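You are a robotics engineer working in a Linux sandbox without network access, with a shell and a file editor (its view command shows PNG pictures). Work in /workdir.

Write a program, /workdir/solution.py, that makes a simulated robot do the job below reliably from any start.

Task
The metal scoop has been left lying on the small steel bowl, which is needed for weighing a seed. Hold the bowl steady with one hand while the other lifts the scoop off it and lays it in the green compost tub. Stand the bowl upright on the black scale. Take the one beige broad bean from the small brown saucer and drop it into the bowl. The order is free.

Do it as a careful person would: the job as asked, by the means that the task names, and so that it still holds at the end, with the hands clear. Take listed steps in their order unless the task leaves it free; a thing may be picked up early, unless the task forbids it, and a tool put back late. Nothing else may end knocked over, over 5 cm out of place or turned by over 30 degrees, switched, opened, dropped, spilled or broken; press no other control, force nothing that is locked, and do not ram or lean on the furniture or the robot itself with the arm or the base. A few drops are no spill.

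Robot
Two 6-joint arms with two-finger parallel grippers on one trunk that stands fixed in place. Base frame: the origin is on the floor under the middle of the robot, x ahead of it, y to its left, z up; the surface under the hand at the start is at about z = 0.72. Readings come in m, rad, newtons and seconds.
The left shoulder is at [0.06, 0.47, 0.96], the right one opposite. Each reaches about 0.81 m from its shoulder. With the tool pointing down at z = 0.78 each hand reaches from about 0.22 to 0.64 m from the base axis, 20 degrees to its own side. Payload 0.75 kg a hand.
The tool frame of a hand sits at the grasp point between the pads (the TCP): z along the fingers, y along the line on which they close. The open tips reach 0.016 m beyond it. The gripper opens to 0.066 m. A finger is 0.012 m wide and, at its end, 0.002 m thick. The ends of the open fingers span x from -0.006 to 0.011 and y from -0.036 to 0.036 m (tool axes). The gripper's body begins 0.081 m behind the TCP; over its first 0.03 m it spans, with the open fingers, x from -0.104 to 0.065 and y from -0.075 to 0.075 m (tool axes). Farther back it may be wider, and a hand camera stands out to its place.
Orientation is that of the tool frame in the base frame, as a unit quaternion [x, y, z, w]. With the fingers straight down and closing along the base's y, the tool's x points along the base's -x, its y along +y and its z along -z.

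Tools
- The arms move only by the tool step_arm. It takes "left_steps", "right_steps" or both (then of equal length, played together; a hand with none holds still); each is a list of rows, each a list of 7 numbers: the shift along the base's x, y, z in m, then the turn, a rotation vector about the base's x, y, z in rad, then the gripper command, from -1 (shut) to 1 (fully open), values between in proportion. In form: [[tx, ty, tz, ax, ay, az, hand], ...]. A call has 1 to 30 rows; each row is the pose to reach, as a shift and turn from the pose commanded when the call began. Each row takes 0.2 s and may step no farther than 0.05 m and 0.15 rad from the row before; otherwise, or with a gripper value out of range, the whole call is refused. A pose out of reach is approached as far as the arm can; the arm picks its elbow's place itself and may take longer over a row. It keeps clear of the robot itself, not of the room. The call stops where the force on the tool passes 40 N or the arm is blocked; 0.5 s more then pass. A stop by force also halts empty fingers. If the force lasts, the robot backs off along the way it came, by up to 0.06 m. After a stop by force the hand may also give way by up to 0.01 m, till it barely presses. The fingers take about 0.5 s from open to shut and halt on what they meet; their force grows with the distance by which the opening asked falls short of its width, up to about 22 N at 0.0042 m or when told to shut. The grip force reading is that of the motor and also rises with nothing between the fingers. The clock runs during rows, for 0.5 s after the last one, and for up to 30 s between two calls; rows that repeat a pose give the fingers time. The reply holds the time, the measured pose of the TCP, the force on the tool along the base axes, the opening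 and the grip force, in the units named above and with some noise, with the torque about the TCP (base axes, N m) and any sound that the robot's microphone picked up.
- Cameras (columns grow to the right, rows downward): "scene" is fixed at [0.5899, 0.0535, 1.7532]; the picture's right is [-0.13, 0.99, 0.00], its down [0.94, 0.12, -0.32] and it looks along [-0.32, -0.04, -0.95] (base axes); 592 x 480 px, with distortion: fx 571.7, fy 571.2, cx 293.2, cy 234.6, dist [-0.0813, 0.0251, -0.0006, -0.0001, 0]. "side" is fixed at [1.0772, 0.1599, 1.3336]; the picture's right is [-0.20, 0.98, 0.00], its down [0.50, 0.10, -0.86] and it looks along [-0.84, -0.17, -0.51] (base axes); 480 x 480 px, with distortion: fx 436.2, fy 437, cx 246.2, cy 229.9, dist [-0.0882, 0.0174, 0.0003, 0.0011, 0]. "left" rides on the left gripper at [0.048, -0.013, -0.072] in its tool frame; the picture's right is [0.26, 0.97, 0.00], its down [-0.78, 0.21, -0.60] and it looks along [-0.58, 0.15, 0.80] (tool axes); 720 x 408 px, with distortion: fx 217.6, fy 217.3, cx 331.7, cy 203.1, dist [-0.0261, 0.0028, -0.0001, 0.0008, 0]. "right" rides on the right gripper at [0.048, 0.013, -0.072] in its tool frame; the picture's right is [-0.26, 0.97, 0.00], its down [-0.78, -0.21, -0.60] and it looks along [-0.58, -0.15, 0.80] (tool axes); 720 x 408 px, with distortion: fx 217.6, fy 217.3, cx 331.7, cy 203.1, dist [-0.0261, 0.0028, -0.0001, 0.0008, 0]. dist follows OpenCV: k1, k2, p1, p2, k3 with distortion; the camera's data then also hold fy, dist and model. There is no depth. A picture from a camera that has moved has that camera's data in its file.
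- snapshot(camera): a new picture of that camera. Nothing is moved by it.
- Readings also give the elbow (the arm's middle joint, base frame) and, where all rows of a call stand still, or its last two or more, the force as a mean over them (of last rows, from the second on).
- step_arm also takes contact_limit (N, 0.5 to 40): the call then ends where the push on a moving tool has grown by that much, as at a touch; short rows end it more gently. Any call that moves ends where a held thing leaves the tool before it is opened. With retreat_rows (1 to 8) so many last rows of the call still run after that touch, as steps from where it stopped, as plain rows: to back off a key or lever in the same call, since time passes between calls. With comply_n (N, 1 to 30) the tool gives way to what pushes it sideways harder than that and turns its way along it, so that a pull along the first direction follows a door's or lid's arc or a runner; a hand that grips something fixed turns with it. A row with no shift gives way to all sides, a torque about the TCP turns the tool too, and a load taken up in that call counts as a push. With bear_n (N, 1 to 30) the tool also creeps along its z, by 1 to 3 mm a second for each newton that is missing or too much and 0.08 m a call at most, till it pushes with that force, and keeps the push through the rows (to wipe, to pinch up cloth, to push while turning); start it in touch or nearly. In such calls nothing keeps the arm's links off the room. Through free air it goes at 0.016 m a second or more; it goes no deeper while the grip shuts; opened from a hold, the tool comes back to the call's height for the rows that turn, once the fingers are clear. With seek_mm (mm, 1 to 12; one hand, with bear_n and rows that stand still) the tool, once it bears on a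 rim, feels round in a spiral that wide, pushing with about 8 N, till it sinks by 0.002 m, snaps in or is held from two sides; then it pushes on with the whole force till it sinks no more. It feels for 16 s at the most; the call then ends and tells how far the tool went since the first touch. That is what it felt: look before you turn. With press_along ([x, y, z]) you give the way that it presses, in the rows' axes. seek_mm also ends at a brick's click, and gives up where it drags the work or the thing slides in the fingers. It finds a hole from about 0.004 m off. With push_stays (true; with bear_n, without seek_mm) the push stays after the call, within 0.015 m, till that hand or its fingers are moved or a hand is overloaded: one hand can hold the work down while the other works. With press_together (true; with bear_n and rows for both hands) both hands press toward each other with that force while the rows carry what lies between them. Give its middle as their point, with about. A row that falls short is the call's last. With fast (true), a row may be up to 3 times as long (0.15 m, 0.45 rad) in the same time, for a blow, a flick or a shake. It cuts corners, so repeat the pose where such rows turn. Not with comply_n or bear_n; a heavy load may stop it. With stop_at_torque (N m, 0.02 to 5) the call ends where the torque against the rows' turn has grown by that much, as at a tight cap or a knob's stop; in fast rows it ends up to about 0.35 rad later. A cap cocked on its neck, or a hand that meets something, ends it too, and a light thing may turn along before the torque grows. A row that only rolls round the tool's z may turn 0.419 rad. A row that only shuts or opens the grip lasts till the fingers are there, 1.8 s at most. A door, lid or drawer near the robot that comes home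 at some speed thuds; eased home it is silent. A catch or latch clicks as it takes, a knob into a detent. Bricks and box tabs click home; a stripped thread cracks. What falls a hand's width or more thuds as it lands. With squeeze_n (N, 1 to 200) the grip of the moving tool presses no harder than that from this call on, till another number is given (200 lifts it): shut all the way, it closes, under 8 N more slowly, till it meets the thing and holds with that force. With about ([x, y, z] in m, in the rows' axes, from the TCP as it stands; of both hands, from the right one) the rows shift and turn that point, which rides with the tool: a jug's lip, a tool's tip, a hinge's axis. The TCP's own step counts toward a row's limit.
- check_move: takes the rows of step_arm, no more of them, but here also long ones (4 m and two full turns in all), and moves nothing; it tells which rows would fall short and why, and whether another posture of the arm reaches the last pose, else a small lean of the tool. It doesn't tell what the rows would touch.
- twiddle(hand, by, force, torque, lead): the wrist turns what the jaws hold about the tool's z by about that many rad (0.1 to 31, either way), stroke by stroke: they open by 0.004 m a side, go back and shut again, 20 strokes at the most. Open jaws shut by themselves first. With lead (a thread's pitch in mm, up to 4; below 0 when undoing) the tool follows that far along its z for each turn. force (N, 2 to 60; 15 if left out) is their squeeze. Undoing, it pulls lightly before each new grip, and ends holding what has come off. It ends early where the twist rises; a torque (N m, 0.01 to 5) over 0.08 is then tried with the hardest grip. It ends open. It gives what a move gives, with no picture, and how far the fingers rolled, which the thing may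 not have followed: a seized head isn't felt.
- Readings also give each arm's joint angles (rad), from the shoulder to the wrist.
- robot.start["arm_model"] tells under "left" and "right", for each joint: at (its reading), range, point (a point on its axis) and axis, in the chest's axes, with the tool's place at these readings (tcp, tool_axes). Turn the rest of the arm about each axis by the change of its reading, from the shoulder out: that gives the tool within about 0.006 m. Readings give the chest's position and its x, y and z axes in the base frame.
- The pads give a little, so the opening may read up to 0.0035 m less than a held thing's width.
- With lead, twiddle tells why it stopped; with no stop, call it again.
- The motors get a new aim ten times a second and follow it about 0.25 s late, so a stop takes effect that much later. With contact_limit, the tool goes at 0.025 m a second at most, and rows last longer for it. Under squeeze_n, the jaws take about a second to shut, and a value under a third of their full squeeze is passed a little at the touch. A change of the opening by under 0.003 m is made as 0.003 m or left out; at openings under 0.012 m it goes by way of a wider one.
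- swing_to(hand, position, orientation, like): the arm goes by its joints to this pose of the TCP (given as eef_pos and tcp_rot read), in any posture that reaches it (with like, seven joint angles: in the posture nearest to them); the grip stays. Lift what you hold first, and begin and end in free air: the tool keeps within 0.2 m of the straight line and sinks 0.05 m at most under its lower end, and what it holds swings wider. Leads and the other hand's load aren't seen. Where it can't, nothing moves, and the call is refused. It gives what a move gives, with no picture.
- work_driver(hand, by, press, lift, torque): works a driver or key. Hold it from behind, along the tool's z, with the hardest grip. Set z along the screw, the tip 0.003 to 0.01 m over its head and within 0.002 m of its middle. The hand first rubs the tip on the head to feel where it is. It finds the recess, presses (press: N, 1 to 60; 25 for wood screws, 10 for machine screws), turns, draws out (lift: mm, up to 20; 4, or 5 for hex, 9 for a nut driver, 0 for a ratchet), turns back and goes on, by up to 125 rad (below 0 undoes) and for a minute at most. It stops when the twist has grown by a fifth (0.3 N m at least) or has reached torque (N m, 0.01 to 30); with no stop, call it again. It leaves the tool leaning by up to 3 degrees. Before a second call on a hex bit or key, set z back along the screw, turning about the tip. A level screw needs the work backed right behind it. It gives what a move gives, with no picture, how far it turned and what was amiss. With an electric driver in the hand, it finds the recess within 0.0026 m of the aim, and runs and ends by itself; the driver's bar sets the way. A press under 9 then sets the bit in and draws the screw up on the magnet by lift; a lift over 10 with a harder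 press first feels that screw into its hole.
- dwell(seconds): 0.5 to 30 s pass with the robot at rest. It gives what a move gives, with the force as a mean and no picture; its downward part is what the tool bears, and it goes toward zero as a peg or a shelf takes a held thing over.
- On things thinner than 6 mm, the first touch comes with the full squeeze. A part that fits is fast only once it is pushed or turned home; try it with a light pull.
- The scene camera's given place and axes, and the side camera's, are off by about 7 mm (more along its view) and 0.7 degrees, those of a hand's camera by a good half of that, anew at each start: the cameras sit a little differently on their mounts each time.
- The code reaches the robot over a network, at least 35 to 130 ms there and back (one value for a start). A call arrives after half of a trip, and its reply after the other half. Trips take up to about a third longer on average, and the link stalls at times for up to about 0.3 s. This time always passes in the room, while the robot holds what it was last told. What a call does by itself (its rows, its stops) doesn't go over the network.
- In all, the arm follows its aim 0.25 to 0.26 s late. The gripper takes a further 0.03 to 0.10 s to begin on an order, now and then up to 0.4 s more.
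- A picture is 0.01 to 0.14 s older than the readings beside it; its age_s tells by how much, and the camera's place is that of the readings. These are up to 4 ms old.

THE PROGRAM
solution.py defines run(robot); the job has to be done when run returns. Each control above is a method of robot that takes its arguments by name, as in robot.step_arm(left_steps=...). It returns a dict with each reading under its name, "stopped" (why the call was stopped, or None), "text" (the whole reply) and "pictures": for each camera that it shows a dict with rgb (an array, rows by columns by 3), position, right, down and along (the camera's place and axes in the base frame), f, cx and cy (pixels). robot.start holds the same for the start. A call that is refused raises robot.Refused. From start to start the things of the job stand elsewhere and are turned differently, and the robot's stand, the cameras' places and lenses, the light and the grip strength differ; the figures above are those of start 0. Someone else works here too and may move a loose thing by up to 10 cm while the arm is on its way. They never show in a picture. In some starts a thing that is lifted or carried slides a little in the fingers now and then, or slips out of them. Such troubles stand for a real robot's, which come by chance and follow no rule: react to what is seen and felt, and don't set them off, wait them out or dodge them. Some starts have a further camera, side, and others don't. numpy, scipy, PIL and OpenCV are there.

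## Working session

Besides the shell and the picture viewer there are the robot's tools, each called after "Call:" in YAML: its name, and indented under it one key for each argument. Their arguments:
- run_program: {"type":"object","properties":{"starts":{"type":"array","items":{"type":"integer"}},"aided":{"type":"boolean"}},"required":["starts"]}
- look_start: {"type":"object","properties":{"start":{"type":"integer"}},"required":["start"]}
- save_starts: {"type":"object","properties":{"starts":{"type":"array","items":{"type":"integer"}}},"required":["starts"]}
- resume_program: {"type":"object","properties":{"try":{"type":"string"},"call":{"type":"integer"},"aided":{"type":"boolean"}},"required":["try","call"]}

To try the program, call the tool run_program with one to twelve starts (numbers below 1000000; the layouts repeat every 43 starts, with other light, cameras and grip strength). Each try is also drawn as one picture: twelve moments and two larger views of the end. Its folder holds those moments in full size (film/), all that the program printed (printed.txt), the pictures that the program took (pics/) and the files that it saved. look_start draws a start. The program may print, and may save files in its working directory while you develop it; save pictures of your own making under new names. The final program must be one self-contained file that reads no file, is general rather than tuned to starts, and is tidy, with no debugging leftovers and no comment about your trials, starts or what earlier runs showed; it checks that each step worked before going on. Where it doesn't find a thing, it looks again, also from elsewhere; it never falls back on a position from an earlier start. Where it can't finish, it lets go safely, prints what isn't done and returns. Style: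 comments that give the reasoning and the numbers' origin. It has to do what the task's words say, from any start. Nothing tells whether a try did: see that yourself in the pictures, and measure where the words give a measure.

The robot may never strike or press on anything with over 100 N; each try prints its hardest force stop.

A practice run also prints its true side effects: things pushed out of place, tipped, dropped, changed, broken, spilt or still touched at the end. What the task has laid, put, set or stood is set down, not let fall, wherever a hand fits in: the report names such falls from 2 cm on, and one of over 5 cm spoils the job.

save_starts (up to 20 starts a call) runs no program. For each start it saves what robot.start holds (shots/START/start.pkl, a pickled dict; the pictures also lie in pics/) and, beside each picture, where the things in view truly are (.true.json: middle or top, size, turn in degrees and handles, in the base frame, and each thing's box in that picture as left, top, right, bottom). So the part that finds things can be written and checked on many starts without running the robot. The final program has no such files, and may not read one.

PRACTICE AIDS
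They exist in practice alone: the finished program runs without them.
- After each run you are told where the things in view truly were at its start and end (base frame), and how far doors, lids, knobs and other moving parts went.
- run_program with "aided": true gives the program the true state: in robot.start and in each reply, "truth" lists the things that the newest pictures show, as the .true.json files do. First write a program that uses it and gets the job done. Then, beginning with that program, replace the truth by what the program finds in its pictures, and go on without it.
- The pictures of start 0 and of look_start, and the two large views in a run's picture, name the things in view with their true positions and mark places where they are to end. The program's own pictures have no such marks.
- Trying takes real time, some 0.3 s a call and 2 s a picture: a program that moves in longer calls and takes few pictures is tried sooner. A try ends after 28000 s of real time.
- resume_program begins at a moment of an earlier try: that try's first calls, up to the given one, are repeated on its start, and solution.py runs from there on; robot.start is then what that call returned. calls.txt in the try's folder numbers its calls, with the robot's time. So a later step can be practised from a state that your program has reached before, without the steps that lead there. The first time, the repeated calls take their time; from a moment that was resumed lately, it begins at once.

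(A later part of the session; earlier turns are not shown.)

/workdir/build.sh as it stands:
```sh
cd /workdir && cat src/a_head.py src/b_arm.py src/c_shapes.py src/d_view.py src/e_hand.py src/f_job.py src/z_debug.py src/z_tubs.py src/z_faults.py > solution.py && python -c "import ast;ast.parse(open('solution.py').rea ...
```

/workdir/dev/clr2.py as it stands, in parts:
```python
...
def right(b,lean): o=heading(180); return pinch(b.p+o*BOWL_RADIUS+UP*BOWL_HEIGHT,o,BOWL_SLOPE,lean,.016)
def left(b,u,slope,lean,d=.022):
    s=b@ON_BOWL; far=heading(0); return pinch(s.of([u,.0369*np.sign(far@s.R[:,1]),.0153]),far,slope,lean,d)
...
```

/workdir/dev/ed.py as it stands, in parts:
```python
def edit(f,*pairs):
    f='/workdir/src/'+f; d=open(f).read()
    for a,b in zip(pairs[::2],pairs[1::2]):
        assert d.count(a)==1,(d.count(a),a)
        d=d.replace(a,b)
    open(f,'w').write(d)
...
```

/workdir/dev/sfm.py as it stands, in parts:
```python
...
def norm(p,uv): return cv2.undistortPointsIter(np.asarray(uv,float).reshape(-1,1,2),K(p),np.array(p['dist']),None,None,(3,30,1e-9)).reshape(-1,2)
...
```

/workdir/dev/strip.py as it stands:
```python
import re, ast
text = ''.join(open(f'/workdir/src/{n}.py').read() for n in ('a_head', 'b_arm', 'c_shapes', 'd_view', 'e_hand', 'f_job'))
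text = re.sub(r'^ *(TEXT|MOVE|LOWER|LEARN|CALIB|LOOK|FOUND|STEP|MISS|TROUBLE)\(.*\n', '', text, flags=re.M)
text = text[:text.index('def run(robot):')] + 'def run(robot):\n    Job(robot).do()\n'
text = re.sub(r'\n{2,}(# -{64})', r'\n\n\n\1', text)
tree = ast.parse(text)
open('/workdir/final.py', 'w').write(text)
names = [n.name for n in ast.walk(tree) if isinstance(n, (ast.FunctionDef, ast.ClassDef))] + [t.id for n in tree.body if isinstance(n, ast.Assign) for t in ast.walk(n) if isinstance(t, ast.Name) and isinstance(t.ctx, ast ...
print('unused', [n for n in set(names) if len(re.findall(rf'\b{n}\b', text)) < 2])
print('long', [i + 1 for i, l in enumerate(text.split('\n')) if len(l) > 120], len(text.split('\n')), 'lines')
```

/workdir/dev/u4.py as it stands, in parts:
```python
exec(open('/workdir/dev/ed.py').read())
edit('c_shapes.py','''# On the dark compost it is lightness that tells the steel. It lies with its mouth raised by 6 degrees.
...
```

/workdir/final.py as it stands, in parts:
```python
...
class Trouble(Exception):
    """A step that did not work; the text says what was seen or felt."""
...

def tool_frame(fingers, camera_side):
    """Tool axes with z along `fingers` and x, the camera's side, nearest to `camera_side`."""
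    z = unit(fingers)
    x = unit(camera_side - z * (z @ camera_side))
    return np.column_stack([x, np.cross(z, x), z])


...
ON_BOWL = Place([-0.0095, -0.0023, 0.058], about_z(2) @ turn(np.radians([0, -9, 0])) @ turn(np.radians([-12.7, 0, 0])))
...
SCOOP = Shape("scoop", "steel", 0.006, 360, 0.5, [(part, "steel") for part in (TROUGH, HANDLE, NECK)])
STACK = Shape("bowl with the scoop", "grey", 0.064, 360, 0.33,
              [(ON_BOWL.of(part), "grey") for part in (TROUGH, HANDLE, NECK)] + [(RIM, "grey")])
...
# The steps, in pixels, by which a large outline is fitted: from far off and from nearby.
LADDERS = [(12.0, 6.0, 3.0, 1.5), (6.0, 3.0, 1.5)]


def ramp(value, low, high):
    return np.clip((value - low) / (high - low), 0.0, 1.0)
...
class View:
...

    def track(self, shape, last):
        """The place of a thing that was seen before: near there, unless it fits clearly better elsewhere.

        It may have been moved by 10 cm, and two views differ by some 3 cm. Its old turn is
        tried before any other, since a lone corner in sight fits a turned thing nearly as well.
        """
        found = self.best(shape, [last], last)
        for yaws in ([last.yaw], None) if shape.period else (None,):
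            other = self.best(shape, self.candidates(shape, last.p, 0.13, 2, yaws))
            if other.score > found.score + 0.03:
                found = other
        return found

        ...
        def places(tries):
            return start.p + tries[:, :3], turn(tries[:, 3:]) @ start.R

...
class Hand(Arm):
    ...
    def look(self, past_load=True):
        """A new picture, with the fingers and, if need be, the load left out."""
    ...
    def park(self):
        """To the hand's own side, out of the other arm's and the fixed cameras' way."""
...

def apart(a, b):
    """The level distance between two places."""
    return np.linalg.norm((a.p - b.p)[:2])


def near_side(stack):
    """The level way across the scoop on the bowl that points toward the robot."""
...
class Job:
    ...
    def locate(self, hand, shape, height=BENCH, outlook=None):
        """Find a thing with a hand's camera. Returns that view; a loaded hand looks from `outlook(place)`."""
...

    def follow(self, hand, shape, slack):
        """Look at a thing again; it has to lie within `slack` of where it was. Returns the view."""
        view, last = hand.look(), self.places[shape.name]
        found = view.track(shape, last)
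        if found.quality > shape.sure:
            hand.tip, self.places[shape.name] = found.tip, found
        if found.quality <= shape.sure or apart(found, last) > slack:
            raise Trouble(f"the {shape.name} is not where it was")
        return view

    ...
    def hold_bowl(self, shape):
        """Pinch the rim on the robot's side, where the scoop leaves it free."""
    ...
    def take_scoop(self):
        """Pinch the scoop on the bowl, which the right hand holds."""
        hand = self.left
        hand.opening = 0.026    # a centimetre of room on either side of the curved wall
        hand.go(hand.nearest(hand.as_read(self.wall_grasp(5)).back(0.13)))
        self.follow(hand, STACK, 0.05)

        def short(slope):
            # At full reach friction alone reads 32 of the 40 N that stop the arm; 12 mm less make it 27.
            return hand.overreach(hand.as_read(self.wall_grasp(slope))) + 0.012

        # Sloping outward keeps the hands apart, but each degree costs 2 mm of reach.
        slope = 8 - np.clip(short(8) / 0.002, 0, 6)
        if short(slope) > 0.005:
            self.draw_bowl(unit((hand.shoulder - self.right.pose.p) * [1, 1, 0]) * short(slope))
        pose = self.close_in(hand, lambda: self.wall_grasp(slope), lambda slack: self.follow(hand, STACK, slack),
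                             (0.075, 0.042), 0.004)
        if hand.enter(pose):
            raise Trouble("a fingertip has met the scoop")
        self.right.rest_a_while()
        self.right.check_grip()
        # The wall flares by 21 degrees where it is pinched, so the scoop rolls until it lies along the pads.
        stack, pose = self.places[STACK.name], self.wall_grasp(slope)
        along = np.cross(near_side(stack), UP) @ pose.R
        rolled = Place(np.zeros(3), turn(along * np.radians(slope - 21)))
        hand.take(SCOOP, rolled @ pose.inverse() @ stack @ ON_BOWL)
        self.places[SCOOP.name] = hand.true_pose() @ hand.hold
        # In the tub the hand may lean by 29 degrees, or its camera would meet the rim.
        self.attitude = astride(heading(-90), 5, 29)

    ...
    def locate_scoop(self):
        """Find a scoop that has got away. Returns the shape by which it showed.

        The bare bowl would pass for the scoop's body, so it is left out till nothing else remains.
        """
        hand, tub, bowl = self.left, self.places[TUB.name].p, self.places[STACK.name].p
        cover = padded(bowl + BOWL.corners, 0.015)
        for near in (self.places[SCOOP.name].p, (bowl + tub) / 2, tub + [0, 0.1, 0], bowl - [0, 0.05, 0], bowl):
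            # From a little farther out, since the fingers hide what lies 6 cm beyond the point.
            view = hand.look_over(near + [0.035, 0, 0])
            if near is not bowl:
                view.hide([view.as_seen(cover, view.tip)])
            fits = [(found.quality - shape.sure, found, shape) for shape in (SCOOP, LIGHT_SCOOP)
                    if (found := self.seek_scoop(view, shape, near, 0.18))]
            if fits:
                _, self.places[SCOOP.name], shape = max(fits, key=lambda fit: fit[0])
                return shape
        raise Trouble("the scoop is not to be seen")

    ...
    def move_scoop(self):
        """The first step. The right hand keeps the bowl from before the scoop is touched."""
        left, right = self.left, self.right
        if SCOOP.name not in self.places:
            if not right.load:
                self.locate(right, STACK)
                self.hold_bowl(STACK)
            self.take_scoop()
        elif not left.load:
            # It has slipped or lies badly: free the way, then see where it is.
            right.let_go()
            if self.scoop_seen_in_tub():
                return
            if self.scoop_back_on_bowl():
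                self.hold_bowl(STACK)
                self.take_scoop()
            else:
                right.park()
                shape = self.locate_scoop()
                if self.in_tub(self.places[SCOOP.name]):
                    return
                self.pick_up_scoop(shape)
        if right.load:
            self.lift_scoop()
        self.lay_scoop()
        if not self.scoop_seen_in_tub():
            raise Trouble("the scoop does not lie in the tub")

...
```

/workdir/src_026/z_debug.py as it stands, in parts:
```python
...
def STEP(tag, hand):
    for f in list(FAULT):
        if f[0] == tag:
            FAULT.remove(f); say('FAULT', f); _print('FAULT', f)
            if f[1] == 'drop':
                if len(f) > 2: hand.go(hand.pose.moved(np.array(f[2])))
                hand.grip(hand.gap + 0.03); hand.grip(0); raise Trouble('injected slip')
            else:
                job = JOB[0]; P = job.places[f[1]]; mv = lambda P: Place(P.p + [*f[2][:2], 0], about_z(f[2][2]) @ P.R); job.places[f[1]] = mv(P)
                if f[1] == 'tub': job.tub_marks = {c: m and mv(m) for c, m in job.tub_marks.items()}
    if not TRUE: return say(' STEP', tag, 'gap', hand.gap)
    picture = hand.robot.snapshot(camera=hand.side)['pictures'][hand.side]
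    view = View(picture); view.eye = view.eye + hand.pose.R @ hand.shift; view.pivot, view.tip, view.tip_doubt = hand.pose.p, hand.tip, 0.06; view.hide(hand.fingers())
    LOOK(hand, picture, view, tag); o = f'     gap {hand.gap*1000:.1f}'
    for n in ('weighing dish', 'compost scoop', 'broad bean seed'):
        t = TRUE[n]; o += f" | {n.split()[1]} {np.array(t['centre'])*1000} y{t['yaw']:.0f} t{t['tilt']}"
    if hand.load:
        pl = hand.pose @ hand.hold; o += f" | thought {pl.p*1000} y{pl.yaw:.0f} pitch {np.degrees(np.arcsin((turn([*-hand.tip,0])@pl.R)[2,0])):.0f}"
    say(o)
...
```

```bash
cd /workdir && cp -r src src_031 && cp final.py final_031.py && python - <<'EOF'
exec(open('dev/ed.py').read())
edit('f_job.py',
'''def apart(a, b):
    """The level distance between two places."""
    return np.linalg.norm((a.p - b.p)[:2])


''','',
'''    def follow(self, hand, shape, slack):
        """Look at a thing again; it has to lie within `slack` of where it was. Returns the view."""
        view, last = hand.look(), self.places[shape.name]
        found = view.track(shape, last)
''','''    def follow(self, hand, shape, slack):
        """Look at a thing again; it has to lie within `slack` of where it was. Returns the view.

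        A bowl that is held stays put, so it is not sought farther off: seen from low down,
        the scale behind it fits its outline as well.
        """
        view, last = hand.look(), self.places[shape.name]
        found = view.track(shape, last, slack if shape is STACK and self.right.load else MOVED)
''',
'''        self.follow(hand, STACK, 0.05)

        def short''','''        self.follow(hand, STACK, 0.07)      # the two hands' readings differ by up to 5 cm

        def short''',
'''        for near in (self.places[SCOOP.name].p, (bowl + tub) / 2, tub + [0, 0.1, 0], bowl - [0, 0.05, 0], bowl):
''','''        last = self.places.get(SCOOP.name, self.places[STACK.name] @ ON_BOWL).p
        for near in (last, (bowl + tub) / 2, tub + [0, 0.1, 0], bowl - [0, 0.05, 0], bowl):
''',
'''        if SCOOP.name not in self.places:
            if not right.load:
                self.locate(right, STACK)
                self.hold_bowl(STACK)
            self.take_scoop()
        elif not left.load:
            # It has slipped or lies badly: free the way, then see where it is.
''','''        if SCOOP.name not in self.places and not right.load:
            left.park()
            self.locate(right, STACK)
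            self.hold_bowl(STACK)
            self.take_scoop()
        elif not left.load:
            # It was missed, has slipped or lies badly: free the way, then see where it is.
''')
edit('a_head.py',
'''def tool_frame(''','''def apart(a, b):
    """The level distance between two places."""
    return np.linalg.norm((a.p - b.p)[:2])


def tool_frame(''')
edit('d_view.py',
'''LADDERS = [(12.0, 6.0, 3.0, 1.5), (6.0, 3.0, 1.5)]
''','''LADDERS = [(12.0, 6.0, 3.0, 1.5), (6.0, 3.0, 1.5)]
# A loose thing may have been moved by 10 cm, and two views differ by some 3 cm.
MOVED = 0.13
''',
'''    def track(self, shape, last):
        """The place of a thing that was seen before: near there, unless it fits clearly better elsewhere.

        It may have been moved by 10 cm, and two views differ by some 3 cm. Its old turn is
        tried before any other, since a lone corner in sight fits a turned thing nearly as well.
        """''','''    def track(self, shape, last, reach=MOVED):
        """The place of a thing that was seen before: near there, unless it fits clearly better within `reach`.

        Its old turn is tried before any other, since a lone corner in sight fits a turned thing
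        nearly as well. A fit that has crept 2 cm out of reach has caught on something else.
        """''',
'''last.p, 0.13, 2, yaws))
            if other.score > found.score + 0.03:''','''last.p, reach, 2, yaws))
            if other.score > found.score + 0.03 and apart(other, last) < reach + 0.02:''')
EOF
cat src/z_faults.py src/z_tubs.py | cut -c1-600; grep -n "STEP(" src/*.py | sed 's/.*STEP(//' | tr '\n' ' '
```

```text
FAULTS = {}
TUBS = {0: [0.35, 0.289, 0.765], 1: [0.407, 0.356, 0.765], 2: [0.337, 0.293, 0.765], 3: [0.361, 0.384, 0.765], 4: [0.358, 0.307, 0.765], 5: [0.334, 0.32, 0.765], 6: [0.355, 0.243, 0.765], 7: [0.384, 0.264, 0.765], 8: [0.338, 0.245, 0.765], 9: [0.358, 0.253, 0.765], 10: [0.336, 0.315, 0.765], 11: [0.327, 0.401, 0.765], 12: [0.313, 0.313, 0.765], 13: [0.359, 0.289, 0.765], 14: [0.3, 0.224, 0.765], 15: [0.372, 0.404, 0.765], 16: [0.371, 0.253, 0.765], 17: [0.347, 0.379, 0.765], 18: [0.327, 0.302, 0.765], 19: [0.383, 0.385, 0.765], 20: [0.262, 0.31, 0.77], 21: [0.387, 0.385, 0.765], 22: [0.335, 0.
'at ' + shape.name, self) 'held ' + shape.name, self) 'midway ' + self.load.name, self) 'to bowl', hand) 'scooplift', hand) 'nearTub', hand) 'intub0', hand) 'intub', hand) 'released', hand) 'bowllift', hand) 'overpan', hand) 'onscale', hand) 'stood', hand) 'to bean', hand) 'bean0', hand) 'beanlift', hand) 'drawn', hand) 'inbowl', hand) tag, hand): 
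```

```bash
cd /workdir && python - <<'EOF'
exec(open('dev/ed.py').read())
edit('z_debug.py',"            if f[1] == 'drop':","            if f[1] == 'raise': raise Trouble('injected miss')\n            if f[1] == 'drop':")
open('src/z_faults.py','w').write("FAULTS = {1: [('at scoop', 'raise')], 6: [('at scoop', 'raise')]}\n")
EOF
python dev/strip.py; sh build.sh
```

```text
unused ['__matmul__']
long [] 1573 lines
 1694 10846 87140 solution.py
```

Call:
run_program:
  starts: [9031,92]
  aided: true

```text
start 9031: the program ran to its end; ended at 366 s after 230 calls; force stops 0; side effects: none; picture: runs/033_start9031/film.png
truly, at the start (base frame, m): weighing dish middle [0.455, 0.05, 0.743], turned -90.0 degrees; compost scoop middle [0.455, 0.041, 0.778], turned -89.0 degrees; compost tub middle [0.407, 0.356, 0.765], turned -1.0 degrees; seed scale pan top [0.443, -0.2, 0.738], turned -90.0 degrees; broad bean seed middle [0.33, -0.05, 0.727], turned -90.0 degrees; bean saucer middle [0.33, -0.05, 0.73], turned -90.0 degrees; seed scale tare button middle [0.339, -0.255, 0.739], slid to -0.0 (shut 0.0, open 0.002); seed scale middle [0.425, -0.2, 0.729], turned -90.0 degrees; wire card holder middle [0.687, -0.28, 0.983], turned -90.0 degrees; tansy leaves middle [0.675, 0.03, 0.842], turned to 0.3 degrees (shut 0.0, open 75.0); tansy leaves middle [0.69, 0.082, 0.844], turned to -0.0 degrees (shut 0.0, open 75.0); comfrey leaves middle [0.671, 0.316, 0.861], turned to 0.0 degrees (shut 0.0, open 75.0); tansy leaves middle [0.715, -0.091, 0.844], turned to 0.1 degrees (shut 0.0, open 75.0); comfrey leaves middle [0.666, 0.361, 0.871], turned to 0.2 degrees (shut 0.0, open 75.0); tansy leaves middle [0.716, -0.039, 0.831], turned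 to 0.0 degrees (shut 0.0, open 75.0); tansy plant middle [0.688, 0.057, 0.766], turned -93.0 degrees
truly, at the end (base frame, m): weighing dish middle [0.446, -0.198, 0.761], turned -138.0 degrees; compost scoop middle [0.41, 0.345, 0.763], turned -158.0 degrees; compost tub middle [0.407, 0.356, 0.765], turned -1.0 degrees; seed scale pan top [0.443, -0.2, 0.738], turned -90.0 degrees; broad bean seed middle [0.445, -0.199, 0.745], turned -79.0 degrees; seed scale tare button middle [0.339, -0.255, 0.739], slid to -0.0 (shut 0.0, open 0.002); seed scale middle [0.425, -0.2, 0.729], turned -90.0 degrees; comfrey leaves middle [0.666, 0.361, 0.871], turned to 0.2 degrees (shut 0.0, open 75.0); comfrey leaves middle [0.657, 0.46, 0.88], turned to 0.6 degrees (shut 0.0, open 75.0); wire card holder middle [0.687, -0.28, 0.983], turned -90.0 degrees; comfrey leaves middle [0.671, 0.316, 0.861], turned to 0.0 degrees (shut 0.0, open 75.0); comfrey leaves middle [0.691, 0.435, 0.872], turned to -0.3 degrees (shut 0.0, open 75.0); bean saucer middle [0.338, -0.049, 0.73], turned -90.0 degrees
truly, parts that move: seed scale tare button slides from 0 (shut) to 2 (open) mm: -0 at the start, -0 to -0 on the way, -0 at the end; tansy leaves turns from 0 (shut) to 75 (open) degrees: 0.3 at the start, -0 to 0.3 on the way, -0 at the end; comfrey leaves turns from 0 (shut) to 75 (open) degrees: 0 at the start, 0 to 0.2 on the way, 0 at the end; tansy leaves turns from 0 (shut) to 75 (open) degrees: 0.1 at the start, 0 to 0.1 on the way, 0 at the end; comfrey leaves turns from 0 (shut) to 75 (open) degrees: 0.6 at the start, -0.3 to 0.6 on the way, -0.3 at the end; comfrey leaves turns from 0 (shut) to 75 (open) degrees: 0.1 at the start, 0.1 to 0.1 on the way, 0.1 at the end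; tagetes leaves turns from 0 (shut) to 75 (open) degrees: 0.1 at the start, 0.1 to 0.1 on the way, 0.1 at the end; comfrey leaves turns from 0 (shut) to 75 (open) degrees: 0 at the start, 0 to 0.2 on the way, 0.2 at the end
FAULT ('at scoop', 'raise')
move_scoop: injected miss
Done.

start 92: the program ran to its end; ended at 548 s after 315 calls; force stops 0; side effects: none; picture: runs/033_start92/film.png
truly, at the start (base frame, m): weighing dish middle [0.455, -0.05, 0.743], turned -90.0 degrees; compost scoop middle [0.455, -0.059, 0.778], turned -89.0 degrees; compost tub middle [0.355, 0.243, 0.765], turned 105.0 degrees; seed scale pan top [0.443, -0.3, 0.738], turned -90.0 degrees; broad bean seed middle [0.33, -0.15, 0.727], turned -90.0 degrees; wire card holder middle [0.687, -0.38, 0.983], turned -90.0 degrees; seed scale middle [0.425, -0.3, 0.729], turned -90.0 degrees; seed scale tare button middle [0.339, -0.355, 0.739], slid to -0.0 (shut 0.0, open 0.002); tansy leaves middle [0.715, -0.191, 0.844], turned to 0.1 degrees (shut 0.0, open 75.0); tagetes leaves middle [0.719, -0.489, 0.882], turned to 0.1 degrees (shut 0.0, open 75.0); bean saucer middle [0.33, -0.15, 0.73], turned -90.0 degrees; tansy leaves middle [0.716, -0.138, 0.831], turned to 0.0 degrees (shut 0.0, open 75.0); comfrey leaves middle [0.671, 0.216, 0.861], turned to 0.0 degrees (shut 0.0, open 75.0); tansy leaves middle [0.675, -0.07, 0.842], turned to 0.3 degrees (shut 0.0, open 75.0); comfrey leaves middle [0.666, 0.261, 0.871], turned to 0.2 degrees (shut 0.0, open 75.0); tansy leaves middle [0.69, -0.017, 0.844], turned to -0.0 degrees (shut 0.0, open 75.0)
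truly, at the end (base frame, m): weighing dish middle [0.462, -0.335, 0.761], turned -149.0 degrees; compost scoop middle [0.452, -0.346, 0.797], turned -161.0 degrees; compost tub middle [0.355, 0.243, 0.765], turned 105.0 degrees; seed scale pan top [0.443, -0.3, 0.738], turned -90.0 degrees; broad bean seed middle [0.337, -0.146, 0.727], turned -93.0 degrees; seed scale tare button middle [0.339, -0.355, 0.739], slid to -0.0 (shut 0.0, open 0.002); seed scale middle [0.425, -0.3, 0.729], turned -90.0 degrees; bean saucer middle [0.332, -0.148, 0.73], turned -90.0 degrees; comfrey leaves middle [0.657, 0.36, 0.88], turned to 0.6 degrees (shut 0.0, open 75.0); wire card holder middle [0.687, -0.38, 0.983], turned -90.0 degrees; comfrey leaves middle [0.666, 0.261, 0.871], turned to 0.2 degrees (shut 0.0, open 75.0); comfrey leaves middle [0.691, 0.336, 0.872], turned to -0.3 degrees (shut 0.0, open 75.0); comfrey leaves middle [0.671, 0.216, 0.861], turned to 0.0 degrees (shut 0.0, open 75.0)
truly, parts that move: seed scale tare button slides from 0 (shut) to 2 (open) mm: -0 at the start, -0 to -0 on the way, -0 at the end; tansy leaves turns from 0 (shut) to 75 (open) degrees: 0.1 at the start, 0 to 0.1 on the way, 0 at the end; tagetes leaves turns from 0 (shut) to 75 (open) degrees: 0.1 at the start, 0.1 to 0.1 on the way, 0.1 at the end; comfrey leaves turns from 0 (shut) to 75 (open) degrees: 0 at the start, 0 to 0.2 on the way, 0 at the end; tansy leaves turns from 0 (shut) to 75 (open) degrees: 0.3 at the start, -0 to 0.3 on the way, -0 at the end; tagetes leaves turns from 0 (shut) to 75 (open) degrees: 0.1 at the start, 0.1 to 0.1 on the way, 0.1 at the end; comfrey leaves turns from 0 (shut) to 75 (open) degrees: 0.6 at the start, 0 to 0.6 on the way, 0.6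 at the end; tagetes leaves turns from 0 (shut) to 75 (open) degrees: -0 at the start, -0 to -0 on the way, -0 at the end
FAULT ('at scoop', 'raise')
move_scoop: injected miss
move_scoop: the scoop is not where it was
move_scoop: the left hand finds no posture for [ 0.5 -0.1  0.8]
move_scoop: the scoop is not where it was
move_bowl: the bowl does not stand on the scale's pan
move_bowl: the bowl is not to be seen
move_bowl: the bowl is not to be seen
move_bowl: the bowl is not to be seen
move_bean: the bowl is not to be seen
move_bean: the bowl is not to be seen
move_bean: the bowl is not to be seen
move_bean: the bowl is not to be seen
Not done: scoop laid in the tub; bowl stood on the scale; bean dropped into the bowl
```

```bash
cd /workdir && cp final_031.py solution.py; grep -n "" runs/033_start92/out.txt | sed -n '45,175p' | cut -c1-230 | sed 's/way \[.*\] q/q/'
```

```text
45:  r t=59 to [378.6 -13.8 759.5] err [ 1.1  1.  -0.9] deg [-0.  -0.4 -0.1] q [1.01, 0.76, 1.53, -0.31, 0.44, -0.47] Fz 5.7 gap 1.9
46: [15] at bowl right shift [-6.3  1.2  2.5] cq 0.64
47:     gap 11.8 | dish [429.  -9. 743.] y-88 t0 | scoop [430. -21. 778.] y-89 t8 | bean [ 330. -150.  727.] y-90 t0
48: [16] held bowl right shift [-6.3  1.2  2.5] cq 0.64
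49:     gap 1.9 | dish [428.  -8. 744.] y-87 t2 | scoop [427. -20. 779.] y-88 t9 | bean [ 330. -150.  727.] y-90 t0 | thought [436.3 -10.8 714.4] y96 pitch 0
50:  l t=65 to [472.2  14.4 852.8] err [-1.5  0.7 -0.6] deg [ 0.3  0.2 -0. ] q [0.67, 0.81, 1.14, 0.7, 0.91, -1.26] Fz 3.1 gap 25.9
51: [17] look left shift [-7.5  2.1  9.8] cq 0.47
52:     STACK [423.7 -19.6 718.7] yaw 91 tip [ 2.7 -1.4] q 0.53 s 0.53 off [ -4.3 -11.6  -0.3] trueyaw -87.0
53:  l t=68 to [458.1   3.1 832.2] err [-2.5  1.3 -2.7] deg [ 0.3  0.3 -0.4] q [0.72, 0.81, 1.23, 0.71, 0.78, -1.27] Fz -6.1 gap 25.9
54: [18] look left shift [-6.2  1.   5.4] cq 0.57
55:     STACK [424.4 -14.7 719.6] yaw 91 tip [ 1.7 -1.4] q 0.52 s 0.44 off [-3.6 -6.7  0.6] trueyaw -87.0
56:   miss [ 1.1  3.3 37. ]
57:    feel 5:2.5/3N 11:1.2/5N 16:1.1/4N 21:1.0/6N 26:0.6/5N 32:0.6/4N 37:0.4/5N
58:FAULT ('at scoop', 'raise')
59:TROUBLE injected miss
60: [19] look scene
61:     dish [428.  -8. 744.] y-87 t2 | scoop [427. -20. 779.] y-88 t9 | scale [ 425. -300.  729.] y-90 t0 | tub [355. 243. 765.] y105 t0 | saucer [ 330. -150.  730.] y-90 t0 | bean [ 330. -150.  727.] y-90 t0
62:  l t=82 to [456.4   8.1 830.8] err [-0.7  0.2 -0.3] deg [ 0.  -0.1  0.1] q [0.71, 0.79, 1.27, 0.75, 0.76, -1.32] Fz -7.9 gap 25.9
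63:  l t=84 to [455.7   8.3 890. ] err [ 1.1 -2.6 -1. ] deg [-0.2  0.2  0. ] q [0.71, 0.71, 1.21, 0.66, 0.87, -1.2] Fz -10.0 gap 25.9
64:  r t=89 to [365.8 -22.8 794.5] err [-2.1 -2.  -2.3] deg [0.2 0.4 0. ] q [1.02, 0.64, 1.63, -0.29, 0.46, -0.47] Fz -8.6 gap 18.9
65:  r t=91 to [363.7 -24.8 890. ] err [1.  2.3 1.1] deg [-0.  -0.2  0.1] q [1.02, 0.47, 1.55, -0.2, 0.7, -0.58] Fz -10.0 gap 18.9
66:  r t=97 to [ 290. -350. 1050.] err [ 4.  -5.   7.4] deg [-1.6 -2.4 -2.5] q [0.49, -0.34, 1.93, -0.04, 1.53, 0.54] Fz -8.6 gap 65.9
67:  l t=104 to [ 302.9  237.1 1020. ] err [ 2.4 -1.4  7.2] deg [-1.5 -2.4 -0.5] q [0.77, -0.09, 1.79, -0.01, 1.4, 0.76] Fz 2.5 gap 65.9
68: [20] look left shift [-6.2  0.9  5.4] cq 0.60
69:     TUB [352.6 234.9 724.4] yaw 107 tip [ 1.5 -0.5] q 0.76 s 0.88 off [-2.4 -8.1  4.4] trueyaw 105.0
70:  l t=107 to [ 290.  350. 1050.] err [ 0.4 -3.   3.1] deg [-0.7 -0.2  0.2] q [0.48, -0.33, 1.93, 0.01, 1.53, 0.49] Fz 5.5 gap 65.9
71: [21] look scene
72:     TUB [353.  236.8 725.3] yaw 104 tip [ 0. -0.] q 0.69 s 1.00 off [-2.  -6.2  5.3] trueyaw 105.0
73: [22] look side
74:     TUB [348.  245.9 724.6] yaw 105 tip [0. 0.] q 0.53 s 1.00 off [-7.   2.9  4.6] trueyaw 105.0
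75:     LIGHT_SCOOP [458.5 286.7 792.9] yaw 106 tip [ 1.5 -0.5] q 0.41 s 0.89 off [ 21.5 306.7  61.9] trueyaw -94.0
76:  r t=115 to [ 351.7  -47.6 1020. ] err [-0.3 -0.2 -9.3] deg [-1.3  0.2  0. ] q [0.97, 0.6, 0.84, -0.01, 1.72, 0.97] Fz -10.8 gap 65.9
77: [23] look right shift [-6.3  1.2  2.5] cq 0.65
78:     STACK [424.1 -10.2 723.5] yaw 94 tip [-0.7 -1.3] q 0.44 s 0.90 off [-4.9 -2.2  3.5] trueyaw -88.0
79:  r t=120 to [ 290. -350. 1050.] err [-0.3  1.3  4.1] deg [ 1.  -0.3 -0.1] q [0.48, -0.34, 1.94, 0.01, 1.53, 0.48] Fz 5.8 gap 65.9
80:  l t=123 to [ 353.8   57.3 1020. ] err [  0.9   1.1 -10.5] deg [ 0.7  0.3 -0.2] q [0.95, 0.56, 0.92, -0.0, 1.67, 0.94] Fz -9.6 gap 65.9
81: [24] look left shift [-6.1  0.9  5.3] cq 0.59
82:     SCOOP [439.4 -29.7 788.3] yaw 92 tip [ 1.5 -0.5] q 0.70 s 0.36 off [ 2.4 -9.7 57.3] trueyaw -94.0
83:     LIGHT_SCOOP [ 400.3 -195.8  753.1] yaw 100 tip [ 1.5 -0.5] q 0.61 s 1.00 off [ -36.7 -175.8   22.1] trueyaw -94.0
84:  l t=130 to [ 373.5  110.1 1020. ] err [ 1.  -0.1  0.9] deg [ 0.3 -0.1  0.2] q [0.85, 0.43, 1.1, -0.0, 1.62, 0.86] Fz 7.1 gap 65.9
85: [25] look left shift [-6.1  0.9  5.2] cq 0.60
86:     SCOOP [434.1 -24.1 806.9] yaw 93 tip [ 1.5 -0.5] q 0.70 s 0.46 off [-2.9 -4.1 75.9] trueyaw -94.0
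87:     LIGHT_SCOOP [464.6 111.  818.2] yaw -58 tip [ 1.5 -0.5] q 0.41 s 1.00 off [ 27.6 131.   87.2] trueyaw -94.0
88:  l t=139 to [ 337.6  334.9 1020. ] err [-0.3  0.7  7.5] deg [-0.9 -0.2  0.1] q [0.44, -0.17, 1.87, 0.01, 1.43, 0.44] Fz 2.7 gap 65.9
89: [26] look left shift [-6.1  0.9  5.4] cq 0.60
90:     SCOOP [243.6 414.3 812.8] yaw 98 tip [ 1.5 -0.5] q 0.57 s 0.64 off [-193.4  434.3   81.8] trueyaw -94.0
91:     LIGHT_SCOOP [295.4 361.5 804.2] yaw 91 tip [ 1.5 -0.5] q 0.47 s 1.00 off [-141.6  381.5   73.2] trueyaw -94.0
92:  l t=150 to [253.8 371.5 990.3] err [-1.6  0.5  0.6] deg [ 0.2  1.6 -0.3] q [0.49, -0.43, 2.23, -0.02, 1.38, -0.95] Fz 4.1 gap 42.2
93: [27] look left shift [-7.1  1.9  8.6] cq 0.42
94:     SCOOP [230.5 388.6 815.1] yaw 87 tip [ 1.5 -0.5] q 0.37 s 0.77 off [-206.5  408.6   84.1] trueyaw -94.0
95:  l t=153 to [233.4 346.  932.7] err [-1.6  1.4  1.4] deg [-0.  -0.3 -0.3] q [0.65, -0.39, 2.4, -0.03, 1.14, -0.97] Fz 8.3 gap 42.2
96: [28] look left shift [-8.6  3.  13.5] cq 0.36
97:     SCOOP [225.2 378.4 816.1] yaw 85 tip [ 1.5 -0.5] q 0.32 s 0.80 off [-211.8  398.4   85.1] trueyaw -94.0
98:TROUBLE the scoop is not where it was
99: [29] look scene
100:     dish [429.  -8. 743.] y-88 t0 | scoop [437. -20. 779.] y-94 t23 | scale [ 425. -300.  729.] y-90 t0 | tub [355. 243. 765.] y105 t0 | saucer [ 330. -150.  730.] y-90 t0 | bean [ 330. -150.  727.] y-90 t0
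101:  l t=165 to [ 302.6  234.9 1020. ] err [ 0.1 -2.2 -5.9] deg [-0.1 -1.3  0.2] q [0.78, -0.06, 1.8, -0.01, 1.39, 0.79] Fz -6.8 gap 65.9
102: [30] look left shift [-8.5  3.2 13.7] cq 0.37
103:     TUB [356.8 238.  716.4] yaw 107 tip [ 1.4 -0.1] q 0.75 s 0.88 off [ 1.8 -5.  -3.6] trueyaw 105.0
104:  l t=168 to [ 290.  350. 1050.] err [ 2.1 -1.9  4.3] deg [-0.2 -0.5  0.3] q [0.48, -0.32, 1.93, 0.0, 1.53, 0.49] Fz 4.6 gap 65.9
105: [31] look scene
106:     TUB [353.9 239.3 717.5] yaw 104 tip [ 0. -0.] q 0.64 s 1.00 off [-1.1 -3.7 -2.5] trueyaw 105.0
107: [32] look side
108:     TUB [342.4 243.2 716.2] yaw 105 tip [-0.  0.] q 0.53 s 0.99 off [-12.6   0.2  -3.8] trueyaw 105.0
109:     LIGHT_SCOOP [268.  267.6 745.9] yaw 105 tip [ 1.4 -0.1] q 0.46 s 1.00 off [-169.   287.6   14.9] trueyaw -94.0
110:  r t=177 to [ 351.7  -47.6 1020. ] err [ 1.7 -1.4 -6.8] deg [-0.7 -0.6 -0.1] q [0.97, 0.59, 0.86, -0.01, 1.7, 0.97] Fz -11.2 gap 65.9
111: [33] look right shift [-6.3  1.2  2.5] cq 0.65
112:     STACK [423.  -10.6 723.5] yaw 94 tip [-0.8 -1.4] q 0.43 s 0.91 off [-6.  -2.6  3.5] trueyaw -88.0
113:  r t=181 to [ 290. -350. 1050.] err [-1.1  1.3  7.6] deg [0.7 0.1 0.2] q [0.48, -0.33, 1.92, 0.01, 1.55, 0.47] Fz 4.7 gap 65.9
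114:  l t=183 to [ 215.5  388.6 1020. ] err [0.2 1.6 3.4] deg [-0.1  0.2  0.3] q [0.47, -0.61, 2.24, 0.0, 1.52, 0.47] Fz 5.3 gap 65.9
115: [34] look left shift [-8.3  3.5 14.7] cq 0.38
116:     SCOOP [202.8 524.9 848.7] yaw -94 tip [ 1.4 -0.1] q 0.43 s 0.70 off [-234.2  544.9  117.7] trueyaw -94.0
117:     LIGHT_SCOOP [248.2 397.3 846. ] yaw 89 tip [ 1.4 -0.1] q 0.40 s 0.99 off [-188.8  417.3  115. ] trueyaw -94.0
118:  l t=192 to [ 375.6  111.7 1020. ] err [-5.  -3.1 -8. ] deg [ 0.8 -0.1 -0.3] q [0.86, 0.43, 1.13, -0.01, 1.59, 0.86] Fz -9.4 gap 65.9
119: [35] look left shift [-8.3  3.5 14.4] cq 0.37
120:     SCOOP [444.  -23.1 783. ] yaw 91 tip [ 1.4 -0.1] q 0.70 s 0.45 off [ 7.  -3.1 52. ] trueyaw -94.0
121:     LIGHT_SCOOP [467.4 113.7 807.6] yaw -55 tip [ 1.4 -0.1] q 0.42 s 1.00 off [ 30.4 133.7  76.6] trueyaw -94.0
122:  l t=201 to [ 341.8  338.  1020. ] err [1.7 1.6 3.4] deg [-0.7 -0.3  0.1] q [0.43, -0.15, 1.87, 0.01, 1.42, 0.42] Fz 4.9 gap 65.9
123: [36] look left shift [-8.4  3.6 11.4] cq 0.41
124:     SCOOP [249.9 418.2 812.6] yaw 99 tip [ 1.4 -0.1] q 0.63 s 0.54 off [-187.1  438.2   81.6] trueyaw -94.0
125:     LIGHT_SCOOP [301.4 365.  788.2] yaw 91 tip [ 1.4 -0.1] q 0.47 s 1.00 off [-135.6  385.    57.2] trueyaw -94.0
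126:  l t=210 to [ 332.8   52.5 1020. ] err [-2.5 -2.3 -6.8] deg [ 0.5 -0.1  0. ] q [1.0, 0.52, 0.97, -0.01, 1.65, 1.0] Fz -10.0 gap 65.9
127: [37] look left shift [-8.5  3.4 13.6] cq 0.39
128:     SCOOP [ 352.3 -201.6  785.5] yaw -60 tip [ 1.4 -0.1] q 0.42 s 1.00 off [ -84.7 -181.6   54.5] trueyaw -94.0
129:     LIGHT_SCOOP [300.7  69.5 783. ] yaw -87 tip [ 1.4 -0.1] q 0.47 s 0.96 off [-136.3   89.5   52. ] trueyaw -94.0
130:  l t=218 to [ 362.6   50.2 1020. ] err [-0.2  0.   0.4] deg [ 0.3 -0.1  0.3] q [0.95, 0.62, 0.79, -0.0, 1.74, 0.95] Fz -11.6 gap 65.9
131: [38] look left shift [-8.3  3.5 14.3] cq 0.39
132:     SCOOP [441.6 -28.2 781.6] yaw 92 tip [ 1.4 -0.1] q 0.58 s 0.90 off [ 4.6 -8.2 50.6] trueyaw -94.0
133:     LIGHT_SCOOP [ 404.3 -144.1  800.4] yaw 103 tip [ 1.4 -0.1] q 0.57 s 0.91 off [ -32.7 -124.1   69.4] trueyaw -94.0
134:TROUBLE the left hand finds no posture for [ 0.5 -0.1  0.8]
135: [39] look scene
136:     dish [429.  -8. 743.] y-88 t0 | scoop [437. -20. 779.] y-94 t23 | scale [ 425. -300.  729.] y-90 t0 | tub [355. 243. 765.] y105 t0 | saucer [ 330. -150.  730.] y-90 t0 | bean [ 330. -150.  727.] y-90 t0
137:  l t=232 to [ 306.8  238.  1020. ] err [ 0.1 -0.7  5.2] deg [-0.6 -0.2 -0.2] q [0.75, -0.07, 1.76, 0.01, 1.43, 0.75] Fz 4.6 gap 65.9
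138: [40] look left shift [-6.   0.8  5.5] cq 0.54
139:     TUB [353.  236.4 724.7] yaw 107 tip [ 1.4 -0.5] q 0.76 s 0.87 off [-2.  -6.6  4.7] trueyaw 105.0
140:  l t=236 to [ 290.  350. 1050.] err [ 0.8 -1.1  0.4] deg [-0.1  0.1  0.2] q [0.48, -0.32, 1.94, 0.0, 1.53, 0.48] Fz 5.1 gap 65.9
141: [41] look scene
142:     TUB [352.9 236.6 725.6] yaw 104 tip [ 0. -0.] q 0.70 s 1.00 off [-2.1 -6.4  5.6] trueyaw 105.0
143: [42] look side
144:     TUB [348.5 246.4 724.9] yaw 105 tip [-0.  0.] q 0.53 s 0.97 off [-6.5  3.4  4.9] trueyaw 105.0
145:     LIGHT_SCOOP [275.3 163.1 766.9] yaw -82 tip [ 1.4 -0.5] q 0.58 s 1.00 off [-161.7  183.1   35.9] trueyaw -94.0
146:  r t=244 to [ 351.7  -47.6 1020. ] err [ 1.3  0.3 -7.8] deg [-0.6 -0.5 -0.3] q [0.97, 0.6, 0.85, -0.01, 1.7, 0.97] Fz -10.6 gap 65.9
147: [43] look right shift [-6.3  1.2  2.5] cq 0.67
148:     STACK [424.4  -9.1 722.5] yaw 94 tip [-1.1 -1.2] q 0.43 s 0.91 off [-4.6 -1.1  2.5] trueyaw -88.0
149:  r t=249 to [ 290. -350. 1050.] err [-0.5  3.3  5.6] deg [ 0.8 -0.  -0.1] q [0.48, -0.33, 1.93, 0.01, 1.54, 0.48] Fz 5.5 gap 65.9
150:  l t=252 to [ 355.4   68.4 1020. ] err [ 1.1  0.6 -5.5] deg [0.3 0.1 0. ] q [0.93, 0.52, 0.97, -0.0, 1.66, 0.93] Fz -10.2 gap 65.9
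151: [44] look left shift [-6.1  0.7  5.4] cq 0.60
152:     SCOOP [439.4 -28.9 787.8] yaw 92 tip [ 1.4 -0.5] q 0.70 s 0.40 off [ 2.4 -8.9 56.8] trueyaw -94.0
153:     LIGHT_SCOOP [ 405.6 -203.9  740.4] yaw 97 tip [ 1.4 -0.5] q 0.56 s 1.00 off [ -31.4 -183.9    9.4] trueyaw -94.0
154:  l t=260 to [ 373.7  110.9 1020. ] err [ 0.8 -0.3  2.2] deg [ 0.1 -0.1  0. ] q [0.85, 0.43, 1.1, -0.0, 1.62, 0.85] Fz 7.4 gap 65.9
155: [45] look left shift [-6.1  0.7  5.3] cq 0.60
156:     SCOOP [453.4  51.9 795.6] yaw -29 tip [ 1.4 -0.5] q 0.65 s 0.56 off [16.4 71.9 64.6] trueyaw -94.0
157:     LIGHT_SCOOP [461.2 110.9 828.6] yaw -56 tip [ 1.4 -0.5] q 0.42 s 1.00 off [ 24.2 130.9  97.6] trueyaw -94.0
158:  l t=268 to [ 338.   336.4 1020. ] err [-3.1 -0.3  3.3] deg [-0.6  0.1 -0.2] q [0.45, -0.17, 1.88, 0.01, 1.43, 0.44] Fz 4.4 gap 65.9
159: [46] look left shift [-6.1  0.7  5.2] cq 0.60
160:     SCOOP [244.5 411.1 823.8] yaw 98 tip [ 1.4 -0.5] q 0.59 s 0.64 off [-192.5  431.1   92.8] trueyaw -94.0
161:     LIGHT_SCOOP [296.5 362.3 792.3] yaw 91 tip [ 1.4 -0.5] q 0.47 s 1.00 off [-140.5  382.3   61.3] trueyaw -94.0
162:  l t=280 to [ 254.7  370.  1002.6] err [1.2 0.7 1.5] deg [ 0.4  1.3 -0. ] q [0.49, -0.43, 2.18, -0.02, 1.42, -0.94] Fz 3.3 gap 42.2
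163: [47] look left shift [-8.2  3.5 13.8] cq 0.38
164:     SCOOP [233.7 385.5 827.1] yaw 89 tip [ 1.4 -0.5] q 0.37 s 0.85 off [-203.3  405.5   96.1] trueyaw -94.0
165:  l t=283 to [238.3 346.1 947.4] err [-2.2  1.6  0.4] deg [-0.2  0.4 -0.6] q [0.62, -0.4, 2.35, -0.02, 1.2, -0.97] Fz 8.4 gap 42.2
166: [48] look left shift [-8.2  3.4 14.4] cq 0.38
167:     SCOOP [226.8 374.6 827.5] yaw 87 tip [ 1.4 -0.5] q 0.36 s 0.81 off [-210.2  394.6   96.5] trueyaw -94.0
168:  l t=286 to [230.3 335.2 917.3] err [-1.3  1.1  0.1] deg [-0.1  0.   0.2] q [0.69, -0.34, 2.42, -0.03, 1.07, -0.92] Fz 6.9 gap 42.2
169: [49] look left shift [-8.1  3.3 14.6] cq 0.37
170:     SCOOP [219.6 381.  845.9] yaw 83 tip [ 1.4 -0.5] q 0.35 s 0.53 off [-217.4  401.   114.9] trueyaw -94.0
171:TROUBLE the scoop is not where it was
172: [50] look scene
173:     dish [429.  -8. 743.] y-88 t0 | scoop [437. -20. 779.] y-94 t23 | scale [ 425. -300.  729.] y-90 t0 | tub [355. 243. 765.] y105 t0 | saucer [ 330. -150.  730.] y-90 t0 | bean [ 330. -150.  727.] y-90 t0
174:  l t=293 to [ 290.  350. 1050.] err [ 3.3 -1.7 -2.4] deg [ 0.1 -1.4  0.7] q [0.49, -0.33, 1.95, -0.01, 1.5, 0.5] Fz -8.1 gap 65.9
175:  r t=295 to [ 376.5 -306.8 1020. ] err [-0.1 -2.2 -0.9] deg [-0.2  0.2  0.3] q [0.47, -0.0, 1.71, -0.0, 1.44, 0.47] Fz -5.4 gap 65.9
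```

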